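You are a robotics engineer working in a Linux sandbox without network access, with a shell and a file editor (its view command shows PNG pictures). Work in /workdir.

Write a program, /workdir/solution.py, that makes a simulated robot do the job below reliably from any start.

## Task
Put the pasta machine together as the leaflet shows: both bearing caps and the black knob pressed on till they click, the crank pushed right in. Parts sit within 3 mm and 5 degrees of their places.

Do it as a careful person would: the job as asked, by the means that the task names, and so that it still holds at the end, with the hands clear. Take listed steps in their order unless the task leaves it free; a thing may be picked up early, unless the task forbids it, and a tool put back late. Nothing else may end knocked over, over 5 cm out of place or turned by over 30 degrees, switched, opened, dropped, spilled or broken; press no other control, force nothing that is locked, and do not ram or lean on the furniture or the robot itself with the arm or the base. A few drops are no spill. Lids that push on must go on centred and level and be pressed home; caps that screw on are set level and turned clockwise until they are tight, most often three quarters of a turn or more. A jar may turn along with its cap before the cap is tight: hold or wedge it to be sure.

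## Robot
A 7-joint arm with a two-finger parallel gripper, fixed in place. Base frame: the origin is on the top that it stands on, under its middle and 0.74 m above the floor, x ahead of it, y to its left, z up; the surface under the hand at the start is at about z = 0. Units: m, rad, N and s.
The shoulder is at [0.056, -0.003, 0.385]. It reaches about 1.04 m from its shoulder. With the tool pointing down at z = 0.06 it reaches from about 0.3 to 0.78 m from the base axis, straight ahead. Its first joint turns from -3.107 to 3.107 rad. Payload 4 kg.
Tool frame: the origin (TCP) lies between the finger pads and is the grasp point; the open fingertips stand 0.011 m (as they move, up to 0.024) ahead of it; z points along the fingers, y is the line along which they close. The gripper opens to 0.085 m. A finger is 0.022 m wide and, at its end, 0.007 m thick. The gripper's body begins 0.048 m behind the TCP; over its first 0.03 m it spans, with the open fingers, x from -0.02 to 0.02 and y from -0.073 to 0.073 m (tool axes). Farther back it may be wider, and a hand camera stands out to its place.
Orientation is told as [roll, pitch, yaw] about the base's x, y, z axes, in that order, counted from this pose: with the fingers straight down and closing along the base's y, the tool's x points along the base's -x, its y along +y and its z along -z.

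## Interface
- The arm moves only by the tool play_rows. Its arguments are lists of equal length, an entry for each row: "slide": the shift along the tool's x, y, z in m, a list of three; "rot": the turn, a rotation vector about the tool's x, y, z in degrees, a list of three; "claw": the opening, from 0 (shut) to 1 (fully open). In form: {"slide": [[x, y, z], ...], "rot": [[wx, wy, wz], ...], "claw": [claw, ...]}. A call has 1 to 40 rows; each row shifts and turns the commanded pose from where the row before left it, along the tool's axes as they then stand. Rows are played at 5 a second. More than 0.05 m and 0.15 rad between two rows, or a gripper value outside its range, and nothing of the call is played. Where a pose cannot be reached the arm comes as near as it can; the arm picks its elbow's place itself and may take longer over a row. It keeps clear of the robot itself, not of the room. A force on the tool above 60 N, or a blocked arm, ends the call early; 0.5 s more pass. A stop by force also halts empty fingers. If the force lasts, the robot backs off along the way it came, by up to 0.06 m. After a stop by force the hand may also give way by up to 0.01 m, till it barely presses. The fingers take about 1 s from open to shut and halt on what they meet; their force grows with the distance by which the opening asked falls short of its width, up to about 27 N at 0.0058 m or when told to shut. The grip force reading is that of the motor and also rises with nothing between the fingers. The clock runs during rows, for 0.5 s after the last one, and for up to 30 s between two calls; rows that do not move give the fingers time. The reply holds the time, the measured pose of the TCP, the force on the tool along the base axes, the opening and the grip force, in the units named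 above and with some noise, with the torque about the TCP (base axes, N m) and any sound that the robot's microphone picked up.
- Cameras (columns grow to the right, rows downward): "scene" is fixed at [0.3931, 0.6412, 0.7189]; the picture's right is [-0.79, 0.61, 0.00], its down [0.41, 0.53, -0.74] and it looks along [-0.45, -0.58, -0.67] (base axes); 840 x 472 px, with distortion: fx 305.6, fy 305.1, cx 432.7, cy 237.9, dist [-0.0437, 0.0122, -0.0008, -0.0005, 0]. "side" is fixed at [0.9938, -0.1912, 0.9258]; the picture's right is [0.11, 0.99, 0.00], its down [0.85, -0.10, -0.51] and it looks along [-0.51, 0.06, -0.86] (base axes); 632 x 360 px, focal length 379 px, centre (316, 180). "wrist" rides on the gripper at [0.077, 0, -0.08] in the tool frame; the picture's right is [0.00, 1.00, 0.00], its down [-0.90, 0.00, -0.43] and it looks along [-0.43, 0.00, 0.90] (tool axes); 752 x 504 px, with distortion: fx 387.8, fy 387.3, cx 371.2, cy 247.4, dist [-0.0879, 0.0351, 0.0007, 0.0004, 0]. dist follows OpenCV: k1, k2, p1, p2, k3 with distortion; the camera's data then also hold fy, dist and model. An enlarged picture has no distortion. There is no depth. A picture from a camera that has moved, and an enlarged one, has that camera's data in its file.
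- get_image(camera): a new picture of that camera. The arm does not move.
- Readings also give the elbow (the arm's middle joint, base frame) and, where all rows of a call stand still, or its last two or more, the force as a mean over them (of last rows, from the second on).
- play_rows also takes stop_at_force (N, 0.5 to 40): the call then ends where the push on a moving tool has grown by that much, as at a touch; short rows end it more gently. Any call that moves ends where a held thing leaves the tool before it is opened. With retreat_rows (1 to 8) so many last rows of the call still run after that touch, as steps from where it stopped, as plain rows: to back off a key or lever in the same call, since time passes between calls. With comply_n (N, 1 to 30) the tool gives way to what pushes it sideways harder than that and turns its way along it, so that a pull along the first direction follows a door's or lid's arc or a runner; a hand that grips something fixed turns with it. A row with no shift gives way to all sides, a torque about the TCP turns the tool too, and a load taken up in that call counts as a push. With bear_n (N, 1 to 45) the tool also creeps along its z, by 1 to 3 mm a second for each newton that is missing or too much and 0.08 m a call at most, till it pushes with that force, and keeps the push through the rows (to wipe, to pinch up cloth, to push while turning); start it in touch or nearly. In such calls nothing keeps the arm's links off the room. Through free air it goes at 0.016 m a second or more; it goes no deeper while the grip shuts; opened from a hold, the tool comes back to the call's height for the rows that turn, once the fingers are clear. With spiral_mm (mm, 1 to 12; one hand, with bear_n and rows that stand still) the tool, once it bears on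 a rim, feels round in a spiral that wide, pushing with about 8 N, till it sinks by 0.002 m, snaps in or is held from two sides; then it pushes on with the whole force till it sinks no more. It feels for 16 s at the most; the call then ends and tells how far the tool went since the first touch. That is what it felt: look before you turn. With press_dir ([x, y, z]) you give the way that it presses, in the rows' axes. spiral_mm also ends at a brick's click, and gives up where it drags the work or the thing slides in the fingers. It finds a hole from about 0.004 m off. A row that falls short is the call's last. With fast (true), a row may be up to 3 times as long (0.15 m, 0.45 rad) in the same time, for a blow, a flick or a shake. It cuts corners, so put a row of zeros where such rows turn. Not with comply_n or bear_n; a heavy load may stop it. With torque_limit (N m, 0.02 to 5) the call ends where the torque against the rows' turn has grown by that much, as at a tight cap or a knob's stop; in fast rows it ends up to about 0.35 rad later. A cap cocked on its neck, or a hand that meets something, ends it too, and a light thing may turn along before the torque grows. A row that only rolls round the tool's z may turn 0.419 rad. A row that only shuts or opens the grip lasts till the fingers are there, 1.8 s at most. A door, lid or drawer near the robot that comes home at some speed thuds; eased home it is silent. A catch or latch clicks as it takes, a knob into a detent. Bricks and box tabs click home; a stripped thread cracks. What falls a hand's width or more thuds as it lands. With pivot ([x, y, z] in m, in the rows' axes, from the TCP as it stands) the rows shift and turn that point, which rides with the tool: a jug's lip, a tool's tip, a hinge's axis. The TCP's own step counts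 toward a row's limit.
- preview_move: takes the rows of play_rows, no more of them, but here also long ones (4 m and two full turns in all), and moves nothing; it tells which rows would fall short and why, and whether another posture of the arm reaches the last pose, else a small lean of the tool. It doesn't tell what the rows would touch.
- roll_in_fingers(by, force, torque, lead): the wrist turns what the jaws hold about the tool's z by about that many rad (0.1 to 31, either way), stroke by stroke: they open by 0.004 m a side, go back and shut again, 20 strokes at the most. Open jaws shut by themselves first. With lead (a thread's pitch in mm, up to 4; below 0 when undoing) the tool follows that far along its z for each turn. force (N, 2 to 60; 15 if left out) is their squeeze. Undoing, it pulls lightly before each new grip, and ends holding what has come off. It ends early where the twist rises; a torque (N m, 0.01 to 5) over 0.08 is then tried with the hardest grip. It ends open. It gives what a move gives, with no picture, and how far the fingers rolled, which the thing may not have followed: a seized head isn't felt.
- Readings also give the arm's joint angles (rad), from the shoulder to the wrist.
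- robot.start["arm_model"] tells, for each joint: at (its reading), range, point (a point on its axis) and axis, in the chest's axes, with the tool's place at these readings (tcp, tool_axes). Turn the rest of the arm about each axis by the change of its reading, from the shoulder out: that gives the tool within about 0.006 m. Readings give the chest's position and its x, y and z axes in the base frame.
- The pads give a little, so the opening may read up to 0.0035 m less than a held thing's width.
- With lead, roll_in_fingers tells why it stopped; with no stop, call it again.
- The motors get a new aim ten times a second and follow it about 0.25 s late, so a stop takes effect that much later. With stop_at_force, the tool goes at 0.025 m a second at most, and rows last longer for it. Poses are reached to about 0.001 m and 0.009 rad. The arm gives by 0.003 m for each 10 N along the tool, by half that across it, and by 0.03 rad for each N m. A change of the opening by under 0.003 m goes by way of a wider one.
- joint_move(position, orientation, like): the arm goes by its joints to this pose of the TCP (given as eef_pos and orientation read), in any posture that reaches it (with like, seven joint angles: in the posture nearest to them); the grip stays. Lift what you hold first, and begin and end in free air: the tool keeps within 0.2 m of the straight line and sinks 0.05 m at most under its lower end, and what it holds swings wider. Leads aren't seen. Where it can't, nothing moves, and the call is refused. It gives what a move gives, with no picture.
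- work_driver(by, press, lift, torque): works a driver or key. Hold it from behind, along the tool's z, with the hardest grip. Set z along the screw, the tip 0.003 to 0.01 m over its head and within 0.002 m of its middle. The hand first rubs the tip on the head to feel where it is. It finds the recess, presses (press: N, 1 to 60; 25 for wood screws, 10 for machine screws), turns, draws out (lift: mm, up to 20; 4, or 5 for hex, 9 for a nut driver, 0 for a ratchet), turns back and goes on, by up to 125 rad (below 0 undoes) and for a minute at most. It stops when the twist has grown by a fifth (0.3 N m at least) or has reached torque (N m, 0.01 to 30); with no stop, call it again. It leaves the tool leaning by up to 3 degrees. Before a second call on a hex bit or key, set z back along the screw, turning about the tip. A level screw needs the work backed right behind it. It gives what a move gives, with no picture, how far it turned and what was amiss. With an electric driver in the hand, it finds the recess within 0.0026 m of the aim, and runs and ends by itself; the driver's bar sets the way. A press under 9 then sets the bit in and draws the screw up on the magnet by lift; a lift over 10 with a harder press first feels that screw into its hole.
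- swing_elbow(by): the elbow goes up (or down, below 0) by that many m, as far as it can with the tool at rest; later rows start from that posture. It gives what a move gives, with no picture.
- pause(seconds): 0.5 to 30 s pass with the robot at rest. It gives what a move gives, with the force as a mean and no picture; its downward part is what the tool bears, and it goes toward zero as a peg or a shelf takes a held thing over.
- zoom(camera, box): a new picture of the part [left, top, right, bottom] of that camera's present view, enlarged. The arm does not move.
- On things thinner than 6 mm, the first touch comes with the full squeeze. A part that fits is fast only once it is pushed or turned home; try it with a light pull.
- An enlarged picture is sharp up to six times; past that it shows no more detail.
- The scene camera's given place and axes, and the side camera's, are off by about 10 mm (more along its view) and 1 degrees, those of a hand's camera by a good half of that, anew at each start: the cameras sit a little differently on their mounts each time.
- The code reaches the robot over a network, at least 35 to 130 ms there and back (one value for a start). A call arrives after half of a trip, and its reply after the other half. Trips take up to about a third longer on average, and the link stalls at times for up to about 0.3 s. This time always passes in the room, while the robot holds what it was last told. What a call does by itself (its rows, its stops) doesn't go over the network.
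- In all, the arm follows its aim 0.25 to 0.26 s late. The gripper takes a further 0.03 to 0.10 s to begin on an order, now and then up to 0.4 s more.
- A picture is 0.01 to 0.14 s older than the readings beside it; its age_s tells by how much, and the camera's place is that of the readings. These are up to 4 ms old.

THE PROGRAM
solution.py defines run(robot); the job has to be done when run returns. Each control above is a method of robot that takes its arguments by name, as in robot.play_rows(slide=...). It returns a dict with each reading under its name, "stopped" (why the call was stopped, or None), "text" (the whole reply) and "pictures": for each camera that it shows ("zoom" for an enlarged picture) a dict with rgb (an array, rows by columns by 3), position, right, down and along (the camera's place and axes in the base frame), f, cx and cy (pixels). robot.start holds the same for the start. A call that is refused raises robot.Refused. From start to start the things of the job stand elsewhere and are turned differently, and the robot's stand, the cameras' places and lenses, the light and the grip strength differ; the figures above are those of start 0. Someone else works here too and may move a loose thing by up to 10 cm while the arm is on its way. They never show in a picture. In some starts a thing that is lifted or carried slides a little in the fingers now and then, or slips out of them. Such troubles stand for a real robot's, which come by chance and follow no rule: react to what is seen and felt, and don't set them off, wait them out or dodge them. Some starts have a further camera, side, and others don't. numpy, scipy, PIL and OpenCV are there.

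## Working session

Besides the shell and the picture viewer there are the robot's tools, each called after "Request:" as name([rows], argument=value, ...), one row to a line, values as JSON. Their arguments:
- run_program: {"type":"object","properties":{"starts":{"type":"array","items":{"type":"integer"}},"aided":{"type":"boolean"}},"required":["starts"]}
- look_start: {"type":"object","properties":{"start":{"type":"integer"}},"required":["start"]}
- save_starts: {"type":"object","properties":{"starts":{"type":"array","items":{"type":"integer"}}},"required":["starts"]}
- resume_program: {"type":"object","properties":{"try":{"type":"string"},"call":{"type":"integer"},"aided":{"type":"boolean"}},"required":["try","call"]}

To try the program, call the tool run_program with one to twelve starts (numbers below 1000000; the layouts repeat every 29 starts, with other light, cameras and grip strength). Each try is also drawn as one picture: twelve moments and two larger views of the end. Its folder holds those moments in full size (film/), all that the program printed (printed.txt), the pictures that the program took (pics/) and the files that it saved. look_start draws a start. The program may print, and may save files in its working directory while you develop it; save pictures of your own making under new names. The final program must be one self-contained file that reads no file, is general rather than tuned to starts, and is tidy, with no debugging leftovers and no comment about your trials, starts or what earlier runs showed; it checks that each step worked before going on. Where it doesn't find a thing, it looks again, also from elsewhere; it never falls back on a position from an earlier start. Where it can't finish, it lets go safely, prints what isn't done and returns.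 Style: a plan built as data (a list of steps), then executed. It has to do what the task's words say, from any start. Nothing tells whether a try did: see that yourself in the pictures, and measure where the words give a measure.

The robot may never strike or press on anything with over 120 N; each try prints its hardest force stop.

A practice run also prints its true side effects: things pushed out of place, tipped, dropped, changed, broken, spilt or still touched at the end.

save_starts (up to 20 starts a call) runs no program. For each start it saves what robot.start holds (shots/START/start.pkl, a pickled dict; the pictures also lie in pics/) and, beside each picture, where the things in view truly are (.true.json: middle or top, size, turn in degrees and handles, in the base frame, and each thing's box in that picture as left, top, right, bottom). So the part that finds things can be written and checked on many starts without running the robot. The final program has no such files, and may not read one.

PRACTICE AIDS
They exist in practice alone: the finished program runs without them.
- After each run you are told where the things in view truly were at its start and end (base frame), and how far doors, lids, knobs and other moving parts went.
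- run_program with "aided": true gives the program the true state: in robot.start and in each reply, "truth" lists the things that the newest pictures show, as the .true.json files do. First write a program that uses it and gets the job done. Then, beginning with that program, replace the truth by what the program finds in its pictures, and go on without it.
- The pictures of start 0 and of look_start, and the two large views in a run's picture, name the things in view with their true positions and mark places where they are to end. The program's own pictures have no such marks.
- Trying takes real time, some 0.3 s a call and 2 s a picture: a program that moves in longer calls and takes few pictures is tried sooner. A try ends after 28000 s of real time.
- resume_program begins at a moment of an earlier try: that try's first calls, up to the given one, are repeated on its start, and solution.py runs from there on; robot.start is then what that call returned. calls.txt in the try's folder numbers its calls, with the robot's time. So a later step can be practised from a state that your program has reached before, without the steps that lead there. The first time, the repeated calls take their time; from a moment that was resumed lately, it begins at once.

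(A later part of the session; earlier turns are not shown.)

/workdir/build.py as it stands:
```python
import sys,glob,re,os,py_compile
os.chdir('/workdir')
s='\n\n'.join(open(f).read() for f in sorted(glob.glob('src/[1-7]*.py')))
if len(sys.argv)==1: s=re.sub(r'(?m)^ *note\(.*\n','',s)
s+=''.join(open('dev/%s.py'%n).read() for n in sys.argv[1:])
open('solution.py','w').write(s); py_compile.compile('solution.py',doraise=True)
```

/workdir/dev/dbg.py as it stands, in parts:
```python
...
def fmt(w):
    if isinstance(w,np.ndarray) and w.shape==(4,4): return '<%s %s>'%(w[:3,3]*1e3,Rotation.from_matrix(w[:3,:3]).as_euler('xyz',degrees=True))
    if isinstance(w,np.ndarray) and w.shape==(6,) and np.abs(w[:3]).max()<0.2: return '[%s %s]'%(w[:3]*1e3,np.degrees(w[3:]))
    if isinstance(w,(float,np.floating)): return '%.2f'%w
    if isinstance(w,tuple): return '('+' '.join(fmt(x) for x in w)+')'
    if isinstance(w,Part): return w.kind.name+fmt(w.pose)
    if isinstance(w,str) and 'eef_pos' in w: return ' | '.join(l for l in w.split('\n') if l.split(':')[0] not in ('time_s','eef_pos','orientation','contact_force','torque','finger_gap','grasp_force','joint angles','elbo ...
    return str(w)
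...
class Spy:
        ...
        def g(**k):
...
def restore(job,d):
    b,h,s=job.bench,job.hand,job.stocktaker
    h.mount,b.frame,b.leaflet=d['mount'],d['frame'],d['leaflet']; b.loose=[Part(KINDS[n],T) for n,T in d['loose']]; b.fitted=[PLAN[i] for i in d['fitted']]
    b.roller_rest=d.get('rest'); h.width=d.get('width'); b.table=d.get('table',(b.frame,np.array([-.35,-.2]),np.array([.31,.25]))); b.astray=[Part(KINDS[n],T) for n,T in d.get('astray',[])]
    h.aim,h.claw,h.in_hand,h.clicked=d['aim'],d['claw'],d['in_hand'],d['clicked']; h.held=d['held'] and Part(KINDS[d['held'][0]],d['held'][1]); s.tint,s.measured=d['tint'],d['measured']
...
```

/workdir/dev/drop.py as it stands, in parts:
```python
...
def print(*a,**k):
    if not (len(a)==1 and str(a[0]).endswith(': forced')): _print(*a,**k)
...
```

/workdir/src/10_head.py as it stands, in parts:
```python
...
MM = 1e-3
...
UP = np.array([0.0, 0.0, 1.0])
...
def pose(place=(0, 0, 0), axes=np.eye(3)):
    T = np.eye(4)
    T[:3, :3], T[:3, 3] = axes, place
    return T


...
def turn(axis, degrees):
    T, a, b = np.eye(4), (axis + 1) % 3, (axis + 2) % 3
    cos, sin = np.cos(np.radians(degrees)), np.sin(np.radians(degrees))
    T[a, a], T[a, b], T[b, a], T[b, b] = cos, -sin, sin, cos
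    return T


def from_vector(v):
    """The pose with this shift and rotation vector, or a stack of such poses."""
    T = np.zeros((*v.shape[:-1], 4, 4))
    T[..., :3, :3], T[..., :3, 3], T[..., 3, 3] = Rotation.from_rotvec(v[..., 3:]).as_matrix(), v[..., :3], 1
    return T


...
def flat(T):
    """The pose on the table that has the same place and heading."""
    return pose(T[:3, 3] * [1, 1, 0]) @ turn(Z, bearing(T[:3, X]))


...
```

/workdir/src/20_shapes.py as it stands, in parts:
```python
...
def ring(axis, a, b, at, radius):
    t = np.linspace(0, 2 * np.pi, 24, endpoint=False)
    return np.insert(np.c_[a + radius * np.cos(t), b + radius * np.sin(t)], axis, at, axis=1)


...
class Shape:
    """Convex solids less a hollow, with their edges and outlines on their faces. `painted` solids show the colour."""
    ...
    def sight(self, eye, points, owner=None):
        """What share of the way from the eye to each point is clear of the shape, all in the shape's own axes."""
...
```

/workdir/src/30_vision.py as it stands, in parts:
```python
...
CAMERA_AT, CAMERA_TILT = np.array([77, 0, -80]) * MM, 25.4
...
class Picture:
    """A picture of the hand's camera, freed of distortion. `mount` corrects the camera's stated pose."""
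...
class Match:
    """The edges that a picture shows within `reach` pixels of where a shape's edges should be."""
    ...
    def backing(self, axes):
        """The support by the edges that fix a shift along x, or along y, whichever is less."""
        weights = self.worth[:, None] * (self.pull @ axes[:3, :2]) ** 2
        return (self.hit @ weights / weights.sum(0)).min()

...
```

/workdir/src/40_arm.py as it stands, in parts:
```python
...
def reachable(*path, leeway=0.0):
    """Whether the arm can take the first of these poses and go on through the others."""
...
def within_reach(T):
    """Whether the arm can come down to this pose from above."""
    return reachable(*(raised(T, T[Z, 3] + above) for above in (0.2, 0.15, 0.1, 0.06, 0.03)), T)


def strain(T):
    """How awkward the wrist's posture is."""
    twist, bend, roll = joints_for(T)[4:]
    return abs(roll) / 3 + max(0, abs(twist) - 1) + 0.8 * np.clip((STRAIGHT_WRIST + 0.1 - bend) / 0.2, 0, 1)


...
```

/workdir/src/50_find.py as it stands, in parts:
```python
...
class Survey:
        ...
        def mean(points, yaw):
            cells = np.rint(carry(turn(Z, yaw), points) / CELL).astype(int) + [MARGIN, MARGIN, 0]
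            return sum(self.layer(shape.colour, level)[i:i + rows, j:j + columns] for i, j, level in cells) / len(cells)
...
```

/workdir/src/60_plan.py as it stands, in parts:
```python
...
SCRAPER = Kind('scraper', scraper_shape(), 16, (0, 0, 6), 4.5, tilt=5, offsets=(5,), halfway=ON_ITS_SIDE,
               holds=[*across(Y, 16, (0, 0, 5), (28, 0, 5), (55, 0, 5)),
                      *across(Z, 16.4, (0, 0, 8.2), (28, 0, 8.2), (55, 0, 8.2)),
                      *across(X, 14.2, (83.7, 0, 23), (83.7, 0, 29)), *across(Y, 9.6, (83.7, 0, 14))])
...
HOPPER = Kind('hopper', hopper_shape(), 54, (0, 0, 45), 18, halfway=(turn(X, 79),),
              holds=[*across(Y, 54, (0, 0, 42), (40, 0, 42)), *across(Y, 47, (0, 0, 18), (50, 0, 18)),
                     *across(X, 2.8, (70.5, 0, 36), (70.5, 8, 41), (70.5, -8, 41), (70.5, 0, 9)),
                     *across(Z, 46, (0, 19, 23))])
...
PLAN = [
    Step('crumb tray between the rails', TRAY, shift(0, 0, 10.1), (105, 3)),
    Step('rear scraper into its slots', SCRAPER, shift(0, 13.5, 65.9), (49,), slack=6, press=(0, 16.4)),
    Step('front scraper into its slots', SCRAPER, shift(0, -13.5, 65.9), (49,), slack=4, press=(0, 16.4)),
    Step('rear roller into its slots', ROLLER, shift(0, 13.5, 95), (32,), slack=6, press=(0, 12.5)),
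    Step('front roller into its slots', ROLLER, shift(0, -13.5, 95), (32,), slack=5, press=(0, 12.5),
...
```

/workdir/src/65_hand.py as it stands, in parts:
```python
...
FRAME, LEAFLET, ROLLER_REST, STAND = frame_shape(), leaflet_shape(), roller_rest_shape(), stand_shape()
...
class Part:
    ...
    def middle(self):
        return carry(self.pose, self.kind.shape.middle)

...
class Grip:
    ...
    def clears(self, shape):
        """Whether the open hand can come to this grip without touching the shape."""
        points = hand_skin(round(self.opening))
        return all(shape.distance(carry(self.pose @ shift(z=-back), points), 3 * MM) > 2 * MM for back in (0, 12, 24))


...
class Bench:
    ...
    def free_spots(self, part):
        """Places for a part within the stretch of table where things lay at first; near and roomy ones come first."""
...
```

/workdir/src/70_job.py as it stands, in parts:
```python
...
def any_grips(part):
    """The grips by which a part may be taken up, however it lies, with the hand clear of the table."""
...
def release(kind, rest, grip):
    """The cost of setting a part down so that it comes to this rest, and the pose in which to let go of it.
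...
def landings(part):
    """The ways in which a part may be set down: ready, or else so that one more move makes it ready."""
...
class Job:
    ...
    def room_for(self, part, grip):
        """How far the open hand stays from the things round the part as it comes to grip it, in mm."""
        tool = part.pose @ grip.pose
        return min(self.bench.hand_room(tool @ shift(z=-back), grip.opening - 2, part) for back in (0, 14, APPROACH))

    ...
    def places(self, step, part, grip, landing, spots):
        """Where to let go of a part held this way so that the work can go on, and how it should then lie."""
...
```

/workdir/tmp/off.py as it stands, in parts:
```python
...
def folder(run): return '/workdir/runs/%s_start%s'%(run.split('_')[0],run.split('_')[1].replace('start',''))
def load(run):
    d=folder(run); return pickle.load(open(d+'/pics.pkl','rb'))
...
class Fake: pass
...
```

```bash
cd /workdir; sed -n 1,128p src/20_shapes.py; sed -n 1,58p src/30_vision.py; python3 -c "
import cv2,numpy as np
d='runs/045_start706/'
ims=[cv2.imread(d+'o%03d.jpg'%i) for i in (7,8)]
cv2.imwrite('tmp/a.png',np.hstack(ims))"; grep -n "hunt\|sighting crumb" runs/045_start706/log.txt | awk '{print $2}' | uniq | tr '\n' ' '; grep "sighting crumb" runs/045_start704/log.txt | awk '{print $1}' | uniq | tr '\n' ' '; grep -l "sighting crumb" runs/0[3-4]*/log.txt
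```

```text
# ---------------------------------------------------------------- shapes

def box(x0, x1, y0, y1, z0, z1, rounding=0.0):
    corners = np.array(list(itertools.product((x0, x1), (y0, y1), (z0, z1))), float)
    if not rounding:
        return corners
    fan = np.array([c for c in itertools.product(range(5), repeat=3) if sum(c) == 4], float)
    fan /= norm(fan, axis=1)[:, None]
    side = np.sign(corners - corners.mean(0))
    return (corners[:, None] + rounding * side[:, None] * (fan - 1)).reshape(-1, 3)


def ring(axis, a, b, at, radius):
    t = np.linspace(0, 2 * np.pi, 24, endpoint=False)
    return np.insert(np.c_[a + radius * np.cos(t), b + radius * np.sin(t)], axis, at, axis=1)


def rod(axis, a, b, *profile):
    return np.vstack([ring(axis, a, b, at, radius) for at, radius in profile])


def both_ends(*solids):
    return [solid * [side, 1, 1] for solid in solids for side in (-1, 1)]


def both_sides(*solids):
    return [solid * [1, side, 1] for solid in solids for side in (-1, 1)]


def skin(solids, step=8.0):
    """Points over convex solids, for checking clearances."""
    points = []
    for solid in solids:
        corners = solid[::1 + len(solid) // 17]
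        points += [np.linspace(a, b, int(norm(b - a) / step) + 2) for a, b in itertools.combinations(corners, 2)]
    points = np.vstack([*solids, *points])
    return points[np.unique(np.round(points / (step / 2)), axis=0, return_index=True)[1]] * MM


def planes_of(solid):
    faces = ConvexHull(solid * MM).equations
    return faces[np.unique(faces.round(5), axis=0, return_index=True)[1]]


def outside(planes, points):
    """About how far outside a convex solid each point is."""
    return (points @ planes[:, :3].T + planes[:, 3]).max(1)


def passage(planes, eye, rays):
    """Where rays from the eye enter and leave a convex solid, as shares of their length."""
    slope = rays @ planes[:, :3].T + 1e-12
    cut = -(planes @ np.r_[eye, 1] + 1e-5) / slope
    return np.where(slope < 0, cut, 0).max(1), np.where(slope > 0, cut, np.inf).min(1)


class Shape:
    """Convex solids less a hollow, with their edges and outlines on their faces. `painted` solids show the colour."""

    def __init__(self, colour, solids, outlines=(), painted=None, hollow=None, creased=True):
        self.colour, self.solids = colour, solids
        self.planes, self.hollow = [planes_of(solid) for solid in solids], None if hollow is None else planes_of(hollow)
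        self.paint = skin([solid - np.clip(0.5 * (solid - solid.mean(0)), -5, 5) for solid in painted or solids])
        edges = []
        for index, points in enumerate(solids):
            hull = ConvexHull(points * MM)
            faces = hull.equations
            for f, neighbours in enumerate(hull.neighbors):
                for corner, g in enumerate(neighbours):
                    if g > f and faces[f, :3] @ faces[g, :3] < 0.9999:
                        ends = hull.points[np.delete(hull.simplices[f], corner)]
                        edges.append((*ends, faces[f], faces[g], index))
        for points, normal in outlines:
            face = np.r_[normal, -points[0] @ normal * MM]
            edges += [(a * MM, b * MM, face, face, -1) for a, b in zip(points, np.roll(points, 1, 0))]
        self.start, self.end, self.left, self.right, self.owner = map(np.array, zip(*edges))
        self.sharp = creased & (np.sum(self.left[:, :3] * self.right[:, :3], 1) < 0.8) | (self.owner < 0)
        self.skin = skin(solids)
        self.boxes = np.array([[points.min(0), points.max(0)] for points in solids]) * MM
        self.corners = box(*np.c_[self.boxes[:, 0].min(0), self.boxes[:, 1].max(0)].ravel())
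        self.middle = self.corners.mean(0)
        self.hull = np.vstack(solids)[ConvexHull(np.vstack(solids)).vertices] * MM

    def sight(self, eye, points, owner=None):
        """What share of the way from the eye to each point is clear of the shape, all in the shape's own axes."""
        rays, clear = points - eye, np.ones(len(points))
        for index, (planes, limits) in enumerate(zip(self.planes, self.boxes)):
            slab = (limits[:, None] - eye) / (rays + 1e-12)
            near = np.flatnonzero(slab.min(0).max(1) < np.minimum(slab.max(0).min(1), clear))
            if owner is not None:
                near = near[owner[near] != index]
            enter, leave = passage(planes, eye, rays[near])
            if self.hollow is not None:
                into, out = passage(self.hollow, eye, rays[near])
                enter = np.where((into <= enter) & (enter < out), out, enter)
            clear[near] = np.where(enter < np.minimum(leave, clear[near]), enter, clear[near])
        return clear

    def hides(self, eye, points, owner=None):
        return (1 - self.sight(eye, points, owner)) * norm(points - eye, axis=1) > 0.4 * MM

    def visible_edges(self, eye, step):
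        """Points along the edges that the eye sees, their directions, and which are contours."""
        left, right = self.left @ np.r_[eye, 1] > 0, self.right @ np.r_[eye, 1] > 0
        seen = np.flatnonzero((left ^ right) | (left & right & self.sharp))
        lengths = norm(self.end[seen] - self.start[seen], axis=1)
        total = np.cumsum(lengths)
        at = np.arange(step / 2, total[-1], step)
        i = np.searchsorted(total, at)
        edge = seen[i]
        along = (self.end[edge] - self.start[edge]) / lengths[i, None]
        points = self.end[edge] - along * (total[i] - at)[:, None]
        free = ~self.hides(eye, points, self.owner[edge])
        return points[free], along[free], (left ^ right)[edge][free]

    def distance(self, points, limit):
        """About how near the points come to the shape, up to `limit`."""
        points = points[np.all((points > self.corners[0] - limit) & (points < self.corners[-1] + limit), 1)]
        for planes, (low, high) in zip(self.planes, self.boxes):
            beyond = np.maximum(low - points, points - high)
            to_box = norm(np.maximum(beyond, 0), axis=1) + np.minimum(beyond.max(1), 0)
            near = to_box < limit
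            if near.any():
                gaps = np.maximum(to_box[near], outside(planes, points[near]))
                if self.hollow is not None:
                    gaps = np.maximum(gaps, -outside(self.hollow, points[near]))
                limit = min(limit, gaps.min())
        return limit
# ---------------------------------------------------------------- matching shapes to pictures

CAMERA_AT, CAMERA_TILT = np.array([77, 0, -80]) * MM, 25.4
BORDER = 20

# How far a pose may be off: in the axes of the table, of the hand, and of a part's seat.
STANDING_STILL, ON_TABLE = spread(1, 1, 0.05, 0.01, 0.01, 0.4), spread(6, 6, 0.2, 0.1, 0.1, 4)
HELD_STILL = spread(0.5, 0.5, 0.3, 0.4, 0.3, 0.4)
SLIDING, ROLLING = spread(5, 0.7, 5, 1.5, 8, 1.5), spread(4, 0.7, 4, 9, 6, 2.5)
SITTING, ASKEW, DANGLING = spread(1, 1, 1, 1, 1, 1), spread(4, 4, 6, 4, 4, 4), spread(5, 1, 1, 9, 1.5, 2.5)


class Picture:
    """A picture of the hand's camera, freed of distortion. `mount` corrects the camera's stated pose."""

    def __init__(self, data, tool, gap, mount):
        u, _, v = np.linalg.svd(np.array([data['right'], data['down'], data['along']]).T)
        self.stated = pose(carry(tool, CAMERA_AT), u @ v)
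        self.pose = self.stated @ mount
        fx, fy = data['f'], data.get('fy', data['f'])
        lens = np.array([[fx, 0, data['cx'] - 0.5], [0, fy, data['cy'] - 0.5], [0, 0, 1]])
        self.lens = lens + BORDER * np.outer([1, 1, 0], [0, 0, 1])
        height, width, _ = np.shape(data['rgb'])
        self.size = np.array([width, height]) + 2 * BORDER
        distortion = np.array(data.get('dist', [0.0] * 5))
        x, y = cv2.initUndistortRectifyMap(lens, distortion, None, self.lens, self.size, cv2.CV_32F)
        self.rgb = cv2.remap(np.asarray(data['rgb']), x, y, cv2.INTER_LANCZOS4, borderMode=cv2.BORDER_REPLICATE)
        self.tones = cv2.GaussianBlur(np.sqrt(self.rgb.astype(np.float32) * 255), (0, 0), 0.8)
        self.free = np.pad(np.uint8((x > 3) & (x < width - 4) & (y > 3) & (y < height - 4))[3:-3, 3:-3], 3)
        for solid in hand_solids(gap)[:8]:
            self.blank(carry(tool, solid * MM))

    @property
    def eye(self):
        return self.pose[:3, 3]

    @property
    def matrix(self):
        return self.lens @ inv(self.pose)[:3]

    def project(self, points):
        q = carry(self.matrix, points)
        return np.clip(q[..., :2] / np.maximum(q[..., 2:], MM), -5000, 5000)

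    def blank(self, corners):
        """Leaves out the part of the picture that a convex solid covers."""
        outline = cv2.convexHull(self.project(corners).astype(np.int32))
        cv2.fillConvexPoly(self.free, outline, 0)
        cv2.polylines(self.free, [outline], True, 0, 13)

    def cover(self, shape, T):
        """The pixels that a shape at this pose covers."""
        mask = np.zeros_like(self.free)
        for solid in shape.solids:
            corners = carry(T, solid * MM)
            if ((corners - self.eye) @ self.pose[:3, 2]).min() > 0.02:
                cv2.fillConvexPoly(mask, cv2.convexHull(np.rint(self.project(corners)).astype(np.int32)), 1)
        return mask
75 93 133 151 202 219 369 385 430 447 493 510 runs/030_start102/log.txt
runs/030_start103/log.txt
runs/031_start102/log.txt
runs/031_start103/log.txt
runs/032_start211/log.txt
runs/032_start216/log.txt
runs/033_start227/log.txt
runs/033_start229/log.txt
runs/034_start238/log.txt
runs/035_start306/log.txt
runs/041_start502/log.txt
runs/041_start504/log.txt
runs/041_start506/log.txt
runs/045_start704/log.txt
runs/045_start706/log.txt
```

View /workdir/tmp/a.png

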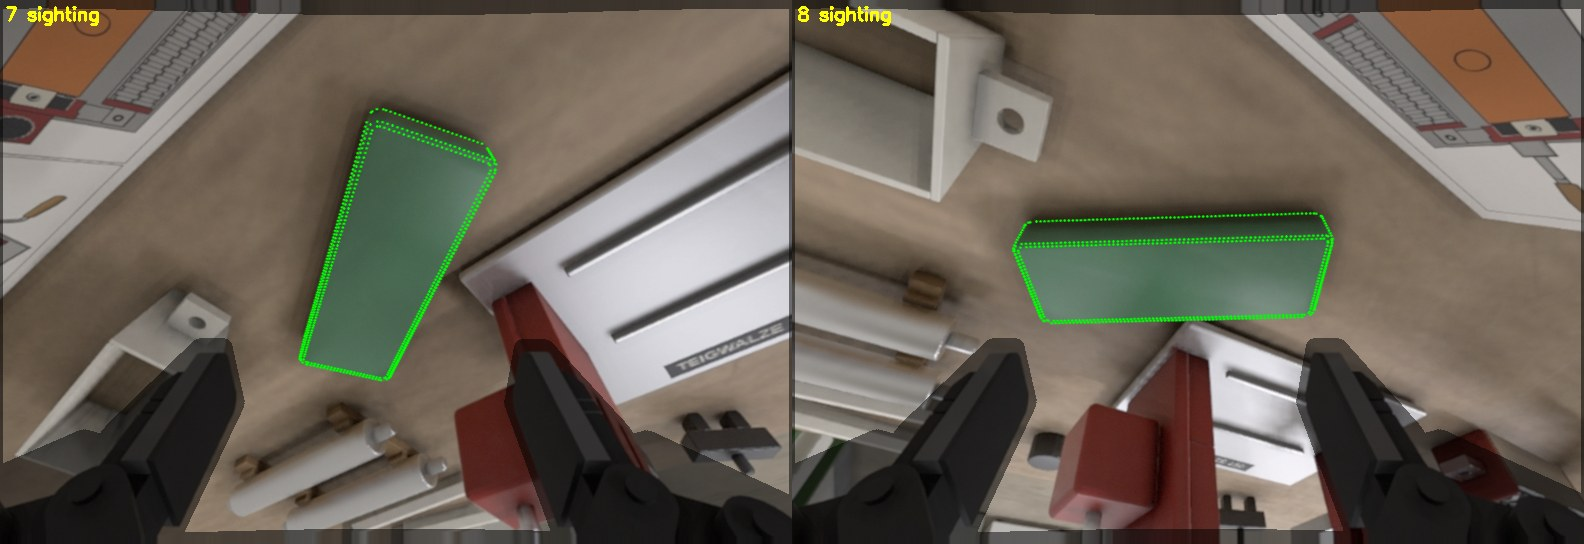

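```bash
cd /workdir; cat > tmp/tr.py <<'EOF'
from off import *
import json,re
CAMR=np.array([[0,1,0],[-np.cos(np.radians(25.4)),0,-np.sin(np.radians(25.4))],[-np.sin(np.radians(25.4)),0,np.cos(np.radians(25.4))]]).T
def poses(l): return [pose(np.array(a.split(),float)*MM,Rotation.from_euler('xyz',np.array(b.split(),float),degrees=True).as_matrix()) for a,b in re.findall(r'<\[([^\]]*)\] \[([^\]]*)\]>',l)]
def pictures(d,upto,n,mount,gap=85):
    fs=sorted(glob.glob(d+'/pics/*_wrist.png'),key=lambda f:int(f.split('/')[-1].split('_')[0]))[1:]
    calls=[int(l.split()[0]) for l in open(d+'/calls.txt') if 'get_image' in l]
    out=[]
    for f in [f for f,c in zip(fs,calls) if c<=upto][-n:]:
        j=json.load(open(f[:-3]+'json')); j['rgb']=cv2.imread(f)[:,:,::-1].copy()
        u,_,v=np.linalg.svd(np.array([j['right'],j['down'],j['along']]).T@CAMR.T); R=u@v
        out.append(Picture(j,pose(np.array(j['position'])-R@CAMERA_AT,R),gap,mount))
    return out
def cases(word,pat='runs/0[3-4]*/log.txt'):
    for f in sorted(glob.glob('/workdir/'+pat)):
        mount=frame=None
        for l in open(f):
            w=l.split()
            if len(w)>3 and w[2]=='frame' and w[3].isdigit():
                a,b=re.findall(r'\[\[([^\]]*)\] \[([^\]]*)\]\]',l)[0]; mount=from_vector(np.r_[np.array(a.split(),float)*MM,np.radians(np.array(b.split(),float))]); frame=poses(l)[0]
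            if word in l and '#' in l and mount is not None: yield os.path.dirname(f),int(w[0]),poses(l)[0],mount,frame
def tray(times):
    def level(z, radius):
        corner = ring(Z, 0, 0, z, radius)[:7] + [68.3, 22.5, 0]
        return np.vstack([corner, corner[::-1] * [-1, 1, 1], corner * [-1, -1, 1], corner[::-1] * [1, -1, 1]])
    body = np.vstack([level(0, 2.4), level(0.9, 4.3), level(2.8, 5.3), level(18.7, 5.3), level(19.7, 4.7)])
    return Shape('green', [body], [(level(19.7, 2.9), UP)]+times*[(level(2.6, 2.7), UP)], hollow=np.vstack([level(2.4, 2.9), level(99, 2.9)]))
if __name__=='__main__':
  S=[tray(0),tray(1),tray(2)]
  for d,call,T,mount,frame in list(cases('sighting crumb'))[int(sys.argv[1])::2]:
    if '045_start706' not in d and call%2 and '045' not in d: continue
    sv=Fake(); sv.pictures=pictures(d,call,5,mount); sv.known=[(FRAME,frame)]
    flip=T@pose(S[0].middle)@turn(X,180)@pose(-S[0].middle)
    print(d[-12:],call,'up %.2f'%T[2,2],*['| %4.0f %.2f / %4.0f %.2f'%(a.evidence,a.share,b.evidence,b.share) for s in S for a,b in [(sight(sv,s,T),sight(sv,s,flip))]],flush=True)
EOF
export OMP_NUM_THREADS=1 OPENBLAS_NUM_THREADS=1; for i in 0 1; do timeout 150 python3 tmp/tr.py $i > tmp/tr$i.txt 2>&1 & done; wait; sort tmp/tr[01].txt
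```

```text
030_start102 74 up 0.99 |  284 0.68 /  240 0.75 |  308 0.67 /  240 0.75 |  334 0.66 /  240 0.75
030_start103 134 up 1.00 |  349 0.88 /  253 0.82 |  379 0.85 /  253 0.82 |  372 0.74 /  253 0.82
030_start103 76 up -0.00 |  300 0.86 /  282 0.78 |  316 0.89 /  273 0.73 |  333 0.91 /  266 0.68
030_start103 92 up 0.01 |  359 0.68 /  294 0.52 |  363 0.66 /  277 0.47 |  392 0.68 /  261 0.42
031_start103 140 up 1.00 |  438 0.69 /  303 0.61 |  468 0.64 /  303 0.61 |  505 0.60 /  303 0.61
031_start103 84 up 1.00 |  499 0.78 /  348 0.69 |  574 0.78 /  348 0.69 |  626 0.76 /  348 0.69
032_start211 106 up 1.00 |  451 0.71 /  343 0.70 |  487 0.67 /  343 0.70 |  523 0.65 /  343 0.70
032_start216 66 up 1.00 |  331 0.82 /  236 0.75 |  380 0.85 /  236 0.75 |  428 0.87 /  236 0.75
032_start216 82 up 1.00 |  481 0.72 /  349 0.68 |  533 0.72 /  349 0.68 |  569 0.69 /  349 0.68
033_start227 88 up 1.00 |  577 0.79 /  382 0.67 |  636 0.77 /  382 0.67 |  722 0.78 /  382 0.67
033_start229 96 up 1.00 |  575 0.85 /  368 0.69 |  637 0.80 /  368 0.69 |  688 0.76 /  368 0.69
035_start306 66 up 1.00 |  332 0.84 /  247 0.81 |  376 0.85 /  247 0.81 |  421 0.85 /  247 0.81
035_start306 82 up 1.00 |  491 0.73 /  321 0.61 |  497 0.66 /  321 0.61 |  529 0.63 /  321 0.61
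041_start502 76 up 1.00 |  220 0.53 /  178 0.55 |  258 0.55 /  178 0.55 |  292 0.56 /  178 0.55
041_start504 76 up 0.99 |  302 0.74 /  251 0.80 |  287 0.62 /  251 0.80 |  272 0.53 /  251 0.80
045_start704 369 up 0.98 |  382 0.93 /  279 0.88 |  412 0.90 /  279 0.88 |  442 0.88 /  279 0.88
045_start704 385 up 0.98 |  517 0.86 /  326 0.71 |  523 0.77 /  326 0.71 |  586 0.78 /  326 0.71
045_start704 430 up 0.98 |  363 0.89 /  277 0.89 |  398 0.87 /  277 0.89 |  438 0.87 /  277 0.89
045_start704 447 up 0.98 |  563 0.82 /  283 0.55 |  616 0.79 /  283 0.55 |  667 0.76 /  283 0.55
045_start704 493 up 1.00 |  346 0.92 /  235 0.81 |  392 0.94 /  235 0.81 |  436 0.96 /  235 0.81
045_start704 510 up 1.00 |  467 0.85 /  327 0.76 |  536 0.87 /  327 0.76 |  613 0.89 /  327 0.76
045_start706 133 up 1.00 |  229 0.58 /  205 0.67 |  199 0.44 /  205 0.67 |  168 0.33 /  205 0.67
045_start706 151 up 1.00 |  354 0.59 /  286 0.63 |  302 0.44 /  286 0.63 |  263 0.35 /  286 0.63
045_start706 202 up 1.00 |  267 0.67 /  173 0.55 |  289 0.64 /  173 0.55 |  338 0.68 /  173 0.55
045_start706 219 up 1.00 |  472 0.71 /  318 0.62 |  514 0.68 /  318 0.62 |  600 0.71 /  318 0.62
045_start706 75 up 1.00 |  159 0.41 /  147 0.48 |  128 0.28 /  147 0.48 |  115 0.22 /  147 0.48
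045_start706 93 up 1.00 |  351 0.59 /  306 0.68 |  301 0.44 /  306 0.68 |  260 0.34 /  306 0.68
```

```bash
cd /workdir; cat > tmp/tr2.py <<'EOF'
from tr import *
S=[tray(0),tray(2)]
for word,n,gap in (('seated crumb',2,85),('look crumb',1,85),('held crumb',1,56)):
    rows=[]
    C=[c for c in cases(word,'runs/03[2-5]*/log.txt')]
    for d,call,T,mount,frame in C[::max(1,len(C)//40)]:
        ps=pictures(d,call,n,mount,gap)
        try:
            if 'look' in word: rows.append([Match(ps[0],s,T,[(FRAME,frame)],4).backing(flat(T)) for s in S])
            else: rows.append([np.mean([Match(p,s,T,[(FRAME,frame)],4).support for p in ps]) for s in S])
        except Trouble: pass
    r=np.array(rows); r=r[r[:,0].argsort()]; print(word,len(r),'mean',r.mean(0),'min',r.min(0),'worst drop %.2f'%(r[:,1]-r[:,0]).min(),r[:4].ravel(),flush=True)
EOF
cat > tmp/rg.py <<'EOF'
from m import *
def setup(run,tag,kind,T,near):
    r=Fake(); r.start=pickle.load(open('/workdir/shots/0/start.pkl','rb')); job=Job(r); restore(job,pickle.load(open(folder(run)+'/state_%s.pkl'%tag,'rb'))); b=job.bench
    same=[p for p in b.loose if p.kind is kind]
    if near is not None and same: b.loose.remove(min(same,key=lambda p:norm(p.middle[:2]-near)))
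    part=Part(kind,T); b.loose.append(part); b.astray=[]; return job,part
def P(p,e): return pose(np.array(p)*MM,Rotation.from_euler('xyz',e,degrees=True).as_matrix())
def why(job,step,part,top=14):
    spots,goals=job.bench.free_spots(part),landings(part); print('spots',len(spots),[('%.1f'%g.cost,len(g.onward)) for g in goals])
    opts=[]
    for grip in any_grips(part):
        c=grip.cost+release(part.kind,goals[0].rest,grip)[0]
        if c<40 and grip.clears(part.kind.shape): opts.append((c,grip))
    n=0
    for c,grip in sorted(opts,key=lambda o:o[0]):
        tool=part.pose@grip.pose
        if reachable(tool) and within_reach(tool):
            room=job.room_for(part,grip)
            if room>0:
                t=time.time(); ok=any(job.places(step,part,grip,goals[0],spots)); tip=release(part.kind,goals[0].rest,grip)[1]
                print('%.1f strain %.1f room %.1f'%(c,strain(tool),room),fmt(grip.pose),grip.width,'rel slant %.0f'%np.degrees(np.arccos(-(tip@grip.pose)[2,2])),ok,'%.1fs'%(time.time()-t),flush=True); n+=1
                if n==top: break
if __name__=='__main__':
    job,part=setup('045_706','1',SCRAPER,P([365.1,-287.52,8.05],[90.22,0,-44.38]),np.array([.727,-.286])); why(job,PLAN[1],part,10)
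    job,part=setup('045_704','c215',HOPPER,P([483.38,-423.98,45.92],[-179.88,0,152.16]),None); why(job,PLAN[7],part,10)
EOF
export OMP_NUM_THREADS=1 OPENBLAS_NUM_THREADS=1; timeout 200 python3 tmp/tr2.py > tmp/o1.txt 2>&1 & timeout 200 python3 tmp/rg.py > tmp/o2.txt 2>&1; wait; cat tmp/o1.txt tmp/o2.txt
```

```text
seated crumb 44 mean [0.58 0.57] min [0.38 0.35] worst drop -0.08 [0.38 0.37 0.39 0.35 0.44 0.4  0.45 0.43]
look crumb 48 mean [0.49 0.47] min [0.17 0.23] worst drop -0.19 [0.17 0.26 0.18 0.26 0.21 0.23 0.23 0.3 ]
held crumb 44 mean [0.6  0.54] min [0.2  0.22] worst drop -0.25 [0.2  0.22 0.25 0.24 0.29 0.4  0.34 0.45]
spots 102 [('0.0', 0), ('8.0', 12), ('8.0', 12), ('8.0', 12)]
5.0 strain 0.0 room 6.5 <[-83.7   19.92  40.5 ] [-180.  -60.  -90.]> 14.2 rel slant 60 False 0.6s
6.3 strain 0.0 room 9.2 <[-83.7   22.52  36.  ] [-180.  -60.  -90.]> 14.2 rel slant 60 False 0.6s
6.5 strain 0.1 room 7.8 <[-83.7   22.52  42.  ] [-180.  -60.  -90.]> 14.2 rel slant 60 False 0.5s
6.7 strain 0.1 room 11.0 <[-83.7   24.43  37.89] [180. -70. -90.]> 14.2 rel slant 70 False 0.5s
11.3 strain 0.7 room 13.0 <[-83.7   25.61  33.51] [180. -80. -90.]> 14.2 rel slant 71 False 0.5s
12.7 strain 0.0 room 6.6 <[11.5  19.92  8.2 ] [ 90.   0. -30.]> 16.4 rel slant 77 False 0.8s
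12.7 strain 0.8 room 6.6 <[-11.5   19.92   8.2 ] [90.  0. 30.]> 16.4 rel slant 77 True 1.0s
12.7 strain 0.8 room 6.6 <[-11.5   19.92   8.2 ] [90.  0. 30.]> 16.4 rel slant 77 True 0.8s
12.7 strain 0.0 room 6.6 <[11.5  19.92  8.2 ] [ 90.   0. -30.]> 16.4 rel slant 77 False 0.8s
13.7 strain 0.0 room 6.6 <[39.5  19.92  8.2 ] [ 90.   0. -30.]> 16.4 rel slant 77 True 1.0s
spots 90 [('0.0', 0), ('17.9', 12), ('5.5', 12), ('5.5', 12)]
15.2 strain 0.8 room 20.3 <[10.66  0.    9.06] [  0.  50. 180.]> 47 rel slant 76 False 0.3s
15.2 strain 0.8 room 20.3 <[10.66 -0.    9.06] [  0.  50. 180.]> 47 rel slant 76 False 0.3s
15.3 strain 0.8 room 17.7 <[ 7.59  0.   11.63] [  0.  50. 180.]> 47 rel slant 73 False 0.3s
15.3 strain 0.8 room 17.7 <[ 7.59 -0.   11.63] [  0.  50. 180.]> 47 rel slant 73 False 0.3s
15.5 strain 0.9 room 6.6 <[58.59  0.   13.04] [ -0.  60. 180.]> 47 rel slant 75 False 0.3s
15.8 strain 0.9 room 6.5 <[62.05  0.   11.04] [ -0.  60. 180.]> 47 rel slant 75 False 0.3s
16.1 strain 0.8 room 17.8 <[ 6.37 -0.   10.41] [  0.  40. 180.]> 47 rel slant 77 False 0.3s
16.1 strain 0.8 room 17.8 <[ 6.37  0.   10.41] [  0.  40. 180.]> 47 rel slant 77 False 0.3s
16.2 strain 0.8 room 22.8 <[13.72  0.    6.48] [  0.  50. 180.]> 47 rel slant 76 False 0.4s
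16.2 strain 0.8 room 22.8 <[13.72 -0.    6.48] [  0.  50. 180.]> 47 rel slant 76 False 0.3s
```

```bash
cd /workdir && ls && ls src tmp | head -120 && cat build.sh && wc -l src/*.py
```

```text
__pycache__
build.py
build.sh
dev
log.txt
pics
runs
shots
solution.py
src
src_v1
src_v2
src_v3
src_v4
src_v5
src_v6
start0
state_0.pkl
tmp
src:
10_head.py
20_shapes.py
30_vision.py
40_arm.py
50_find.py
55_hunt.py
60_plan.py
65_hand.py
70_job.py

tmp:
a.png
as.py
b.png
b1.py
b2.py
ba.py
c.png
c1.py
c2.py
c3.py
c4.py
cal012.pkl
cap_shape.png
cmp.py
crank_shape.png
d1.py
d1.txt
d2.py
d2.txt
d3.py
dd.py
dry.py
dry0.txt
dry1.txt
dry10.txt
dry11.txt
dry12.txt
dry13.txt
dry14.txt
dry15.txt
dry16.txt
dry17.txt
dry18.txt
dry19.txt
dry2.txt
dry20.txt
dry21.txt
dry22.txt
dry23.txt
dry24.txt
dry25.txt
dry26.txt
dry27.txt
dry28.txt
dry3.txt
dry4.txt
dry5.txt
dry6.txt
dry7.txt
dry8.txt
dry9.txt
e.py
ed.py
err.py
es.py
f1.py
final_038.py
final_042.py
fitparts.py
fitparts2.py
fr.py
frame_fit.pkl
frame_fit2.pkl
g1.py
g2.py
g3.py
h0.txt
h1.txt
hand.py
he0.pkl
hh.py
hopper_shape.png
hs.py
ht.py
knob_shape.png
l1.txt
l2.txt
lay.py
leaf.png
leaf.py
lg.sh
lid_shape.png
lint.py
log.txt
m.out
m.py
m0.png
m15.png
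m2.py
m3.py
m4.py
mem.py
mont.py
new.txt
new0.txt
new1.txt
noodle_shape.png
o001.jpg
o002.jpg
o1.txt
o2.txt
o_cap.png
o_crank.png
o_hopper.png
o_knob.png
o_lid.png
o_noodle.png
o_roller.png
#!/bin/bash
python3 /workdir/build.py "$@"
   105 src/10_head.py
   242 src/20_shapes.py
   189 src/30_vision.py
   188 src/40_arm.py
   133 src/50_find.py
   181 src/55_hunt.py
   107 src/60_plan.py
   316 src/65_hand.py
   623 src/70_job.py
  2084 total
```

```bash
cd /workdir && cp tmp/final_042.py solution.py && cat src/55_hunt.py
```

```text
# ---------------------------------------------------------------- finding a part that lies anyhow

VIEWPOINTS = directions(200)
FACES_DOWN = Rotation.from_euler('xy', [(0, 0), (0, 0), (90, 0), (-90, 0), (180, 0), (0, 90), (0, -90)], degrees=True)
TURNS_OVER = [*Rotation.create_group('O').as_matrix(), *(turn(X, angle)[:3, :3] for angle in (45, 135, 225, 315))]
ANYHOW = spread(2.5, 2.5, 2.5, 5, 2.5, 2.5)
SLANTS = 8


@functools.cache
def sketches(shape, count=48):
    """For each viewpoint, points on the edges that show from there, and the edges' directions."""
    table = []
    for direction in VIEWPOINTS:
        points, along, contour = shape.visible_edges(shape.middle + 0.3 * direction, MM)
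        worth = np.cumsum(np.where(contour, 1, 0.4) * norm(np.cross(along, direction), axis=1))
        picked = np.searchsorted(worth, (np.arange(count) + 0.5) / count * worth[-1])
        table.append([points[picked] - shape.middle, along[picked]])
    return np.float32(table)


class Clues:
    """What one picture shows of a colour, and of edges, that the known things do not account for."""

    def __init__(self, picture, mask, known):
        self.picture, self.matrix = picture, np.float32(picture.matrix)
        depth, on_thing = picture.depth(known)
        self.depth = np.where(picture.free > 0, depth + 6 * MM, 0)
        widespread = cv2.blur(np.maximum(mask, 0), (141, 141))
        self.colour = cv2.GaussianBlur(np.minimum(mask, np.where(on_thing, 0, 1 - 1.2 * widespread)), (0, 0), 2)

        edges = cv2.Canny(np.uint8(picture.tones), 16, 36, L2gradient=True) * picture.free
        for shape, T in known:
            with contextlib.suppress(Trouble):
                others = [other for other in known if other[1] is not T]
                for pixel in picture.project(outline_in(picture, shape, T, others, 1.5 * MM)[0]):
                    cv2.circle(edges, np.rint(pixel).astype(int), 2, 0, -1)
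        rise = cv2.Sobel(picture.tones, -1, 1, 0) + 1j * cv2.Sobel(picture.tones, -1, 0, 1)
        slant = np.angle(-gaussian_filter((rise ** 2).sum(2), 1.5))
        self.edges = np.zeros((SLANTS, *edges.shape), np.float16)
        for k in range(SLANTS):
            alike = (edges > 0) & (np.abs(wrap(slant - 2 * np.pi * k / SLANTS)) < 0.6)
            nearness = 1 / (1 + (cv2.distanceTransform(np.uint8(~alike), cv2.DIST_L2, 3) / 3.5) ** 2)
            self.edges[k] = nearness - 0.7 * cv2.blur(nearness, (61, 61))

    def locate(self, points):
        """The pixels of projected points, and which of the points are in plain view."""
        pixels = points[..., :2] / np.maximum(points[..., 2:], MM)
        u, v = np.moveaxis(np.clip(pixels + 0.5, 0, np.float32(self.picture.size - 1)).astype(np.int32), -1, 0)
        return u, v, points[..., 2] < self.depth[v, u]

    def colour_at(self, points):
        u, v, seen = self.locate(carry(self.matrix, points))
        return self.colour[v, u] * seen

    def outline(self, shape, turns, middles):
        """How well the edges match the shape at each of these poses."""
        towards = np.einsum('ni,nij->nj', np.float32(self.picture.eye) - middles, turns)
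        sketch = sketches(shape)[(towards @ np.float32(VIEWPOINTS).T).argmax(1)]
        points, along = np.moveaxis(sketch @ np.swapaxes(self.matrix[:, :3] @ turns, 1, 2)[:, None], 1, 0)
        u, v, seen = self.locate(points + carry(self.matrix, middles)[:, None])
        slant = np.arctan2(along[..., 1] - np.float32(v) * along[..., 2], along[..., 0] - np.float32(u) * along[..., 2])
        return np.mean(self.edges[np.rint(slant * (SLANTS / np.pi)).astype(int) % SLANTS, v, u] * seen, 1, np.float32)


class Swarm:
    """Many trial poses of a shape, as turns and places of its middle, which move to where the clues are."""

    def __init__(self, shape, clues, beyond):
        self.shape, self.clues, self.beyond, self.random = shape, clues, beyond, np.random.default_rng()
        self.paint = np.float32(self.random.permutation(shape.paint)[:16] - shape.middle)
        self.hull = np.float32(shape.hull - shape.middle)
        self.turns = self.middles = self.merits = None

    def lowest(self, turns):
        return (turns[:, Z] @ self.hull.T).min(1)

    def colour(self, turns, middles):
        points = self.paint @ np.swapaxes(turns, 1, 2) + middles[:, None]
        return np.mean([clue.colour_at(points).mean(1) for clue in self.clues], 0)

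    def merit(self, turns, middles):
        amiss = (np.maximum(0, -middles[:, Z] - self.lowest(turns)) + self.beyond(middles)) / (20 * MM)
        outline = np.mean([clue.outline(self.shape, turns, middles) for clue in self.clues], 0)
        return outline + 0.4 * self.colour(turns, middles) - amiss

    def jolts(self, count, size):
        return np.float32(Rotation.from_rotvec(self.random.normal(size=(count, 3)) * size).as_matrix())

    def scatter(self, centre, batches=15, count=20_000):
        """Starts from the best of many poses round the centre, most of them about level and where the colour shows."""
        random, kept = self.random, []
        offsets = random.uniform([-0.25, -0.25, 0], [0.25, 0.25, 0.2], (batches * count, 3))
        places = np.float32(centre * [1, 1, 0] + offsets)
        coloured = np.mean([clue.colour_at(places) for clue in self.clues], 0)
        chance = np.exp(5 * coloured - places[:, Z] / 0.1 - self.beyond(places) / 0.01)
        for _ in range(batches):
            turns = (self.jolts(count, random.exponential(0.25, (count, 1))) @ self.jolts(count, 9 * UP)
                     @ random.choice(np.float32(FACES_DOWN.as_matrix()), count))
            middles = random.choice(places, count, p=chance / chance.sum())
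            middles -= np.einsum('nij,nj->ni', turns, random.choice(self.paint, count))
            middles[:, Z] = np.maximum(middles[:, Z], -self.lowest(turns))
            likely = np.argsort(-self.colour(turns, middles))[:count // 2]
            likely = likely[np.argsort(-self.merit(turns[likely], middles[likely]))[:300]]
            kept.append((turns[likely], middles[likely]))
        self.turns, self.middles = map(np.concatenate, zip(*kept))

    def turn_over(self, poses, copies=6):
        """Starts from these poses, each turned over in all ways."""
        self.turns = np.float32([T[:3, :3] @ R for T in poses for R in TURNS_OVER] * copies)
        self.middles = np.float32([carry(T, self.shape.middle) for T in poses for _ in TURNS_OVER] * copies)

    def climb(self, survivors, rounds=90):
        """Jolts each pose again and again and keeps what fits better, while the worst poses drop out."""
        arms = np.maximum(norm(np.ptp(self.hull, axis=0) * (1 - np.eye(3)), axis=1), 0.03)
        merits, turns, middles = self.merit(self.turns, self.middles), self.turns, self.middles
        counts = np.geomspace(len(merits), survivors, rounds).astype(int)
        for count, size in zip(counts, np.geomspace(8 * MM, MM, rounds)):
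            order = np.argsort(-merits)[:count]
            merits, turns, middles = merits[order], turns[order], middles[order]
            sizes = self.random.exponential(size, (count, 1))
            strides = sizes * self.random.normal(size=(count, 3)) * np.sqrt(arms.max() / arms)
            new_turns = turns @ self.jolts(count, 1.2 * sizes / arms)
            new_middles = middles + np.einsum('nij,nj->ni', turns, np.float32(strides))
            new_merits = self.merit(new_turns, new_middles)
            better = new_merits > merits
            merits[better], turns[better], middles[better] = new_merits[better], new_turns[better], new_middles[better]
        self.merits, self.turns, self.middles = merits, turns, middles

    def leaders(self, count, distance):
        """The best poses, no two of which put the shape within this distance of the same place."""
        found, outlines = [], []
        for i in np.argsort(-self.merits):
            T = pose(self.middles[i], Rotation.from_matrix(self.turns[i]).as_matrix()) @ pose(-self.shape.middle)
            points = carry(T, self.shape.hull)
            if all(other.query(points)[0].max() > distance for other in outlines):
                found.append(T)
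                outlines.append(cKDTree(carry(T, np.vstack([self.shape.hull, self.shape.skin]))))
                if len(found) == count or self.merits[i] < 0.6 * self.merits.max():
                    break
        return found


@dataclass
class Sighting:
    pose: np.ndarray
    evidence: float = 0            # what speaks for it: edge points that the pictures show, less those that they lack
    share: float = 0               # that evidence against the most that such a thing in plain view could give


def sight(survey, shape, T):
    """The pose made exact, with what speaks for it."""
    pictures = [picture for picture in survey.pictures if in_view(picture, shape, T, survey.known)]
    if pictures:
        with contextlib.suppress(Trouble):
            for _ in range(2):
                T = refine(pictures, shape, T, survey.known, T @ pose(shape.middle), ANYHOW, wide=False)[0]
            evidence = sum(Match(picture, shape, T, survey.known, 4).evidence for picture in pictures)
            most = sum(Match(picture, shape, T, [], 4).worth.sum() / 2 for picture in pictures)
            return Sighting(T, evidence, evidence / most)
    return Sighting(T)


def in_view(picture, shape, T, others):
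    with contextlib.suppress(Trouble):
        return len(outline_in(picture, shape, T, others, 4 * MM)[0]) > 15
    return False


def sightings(survey, shape, centre, hints):
    """The likeliest poses of a thing that lies anyhow round the centre; the best comes first."""
    clues = [Clues(picture, survey.masks[picture][shape.colour], survey.known) for picture in survey.pictures]
    swarm = Swarm(shape, clues, survey.beyond)
    swarm.scatter(centre)
    swarm.climb(300)
    swarm.turn_over([*hints, *swarm.leaders(4, 20 * MM)])
    swarm.climb(len(swarm.turns) // 3)
    found = [sight(survey, shape, T) for T in (*hints, *swarm.leaders(8, 5 * MM))]
    best = max(found, key=lambda sighting: sighting.evidence).pose @ pose(shape.middle)
    found += [sight(survey, shape, best @ turn(X, angle) @ pose(-shape.middle)) for angle in (90, 180, 270)]
    return sorted(found, key=lambda sighting: -sighting.evidence)
```

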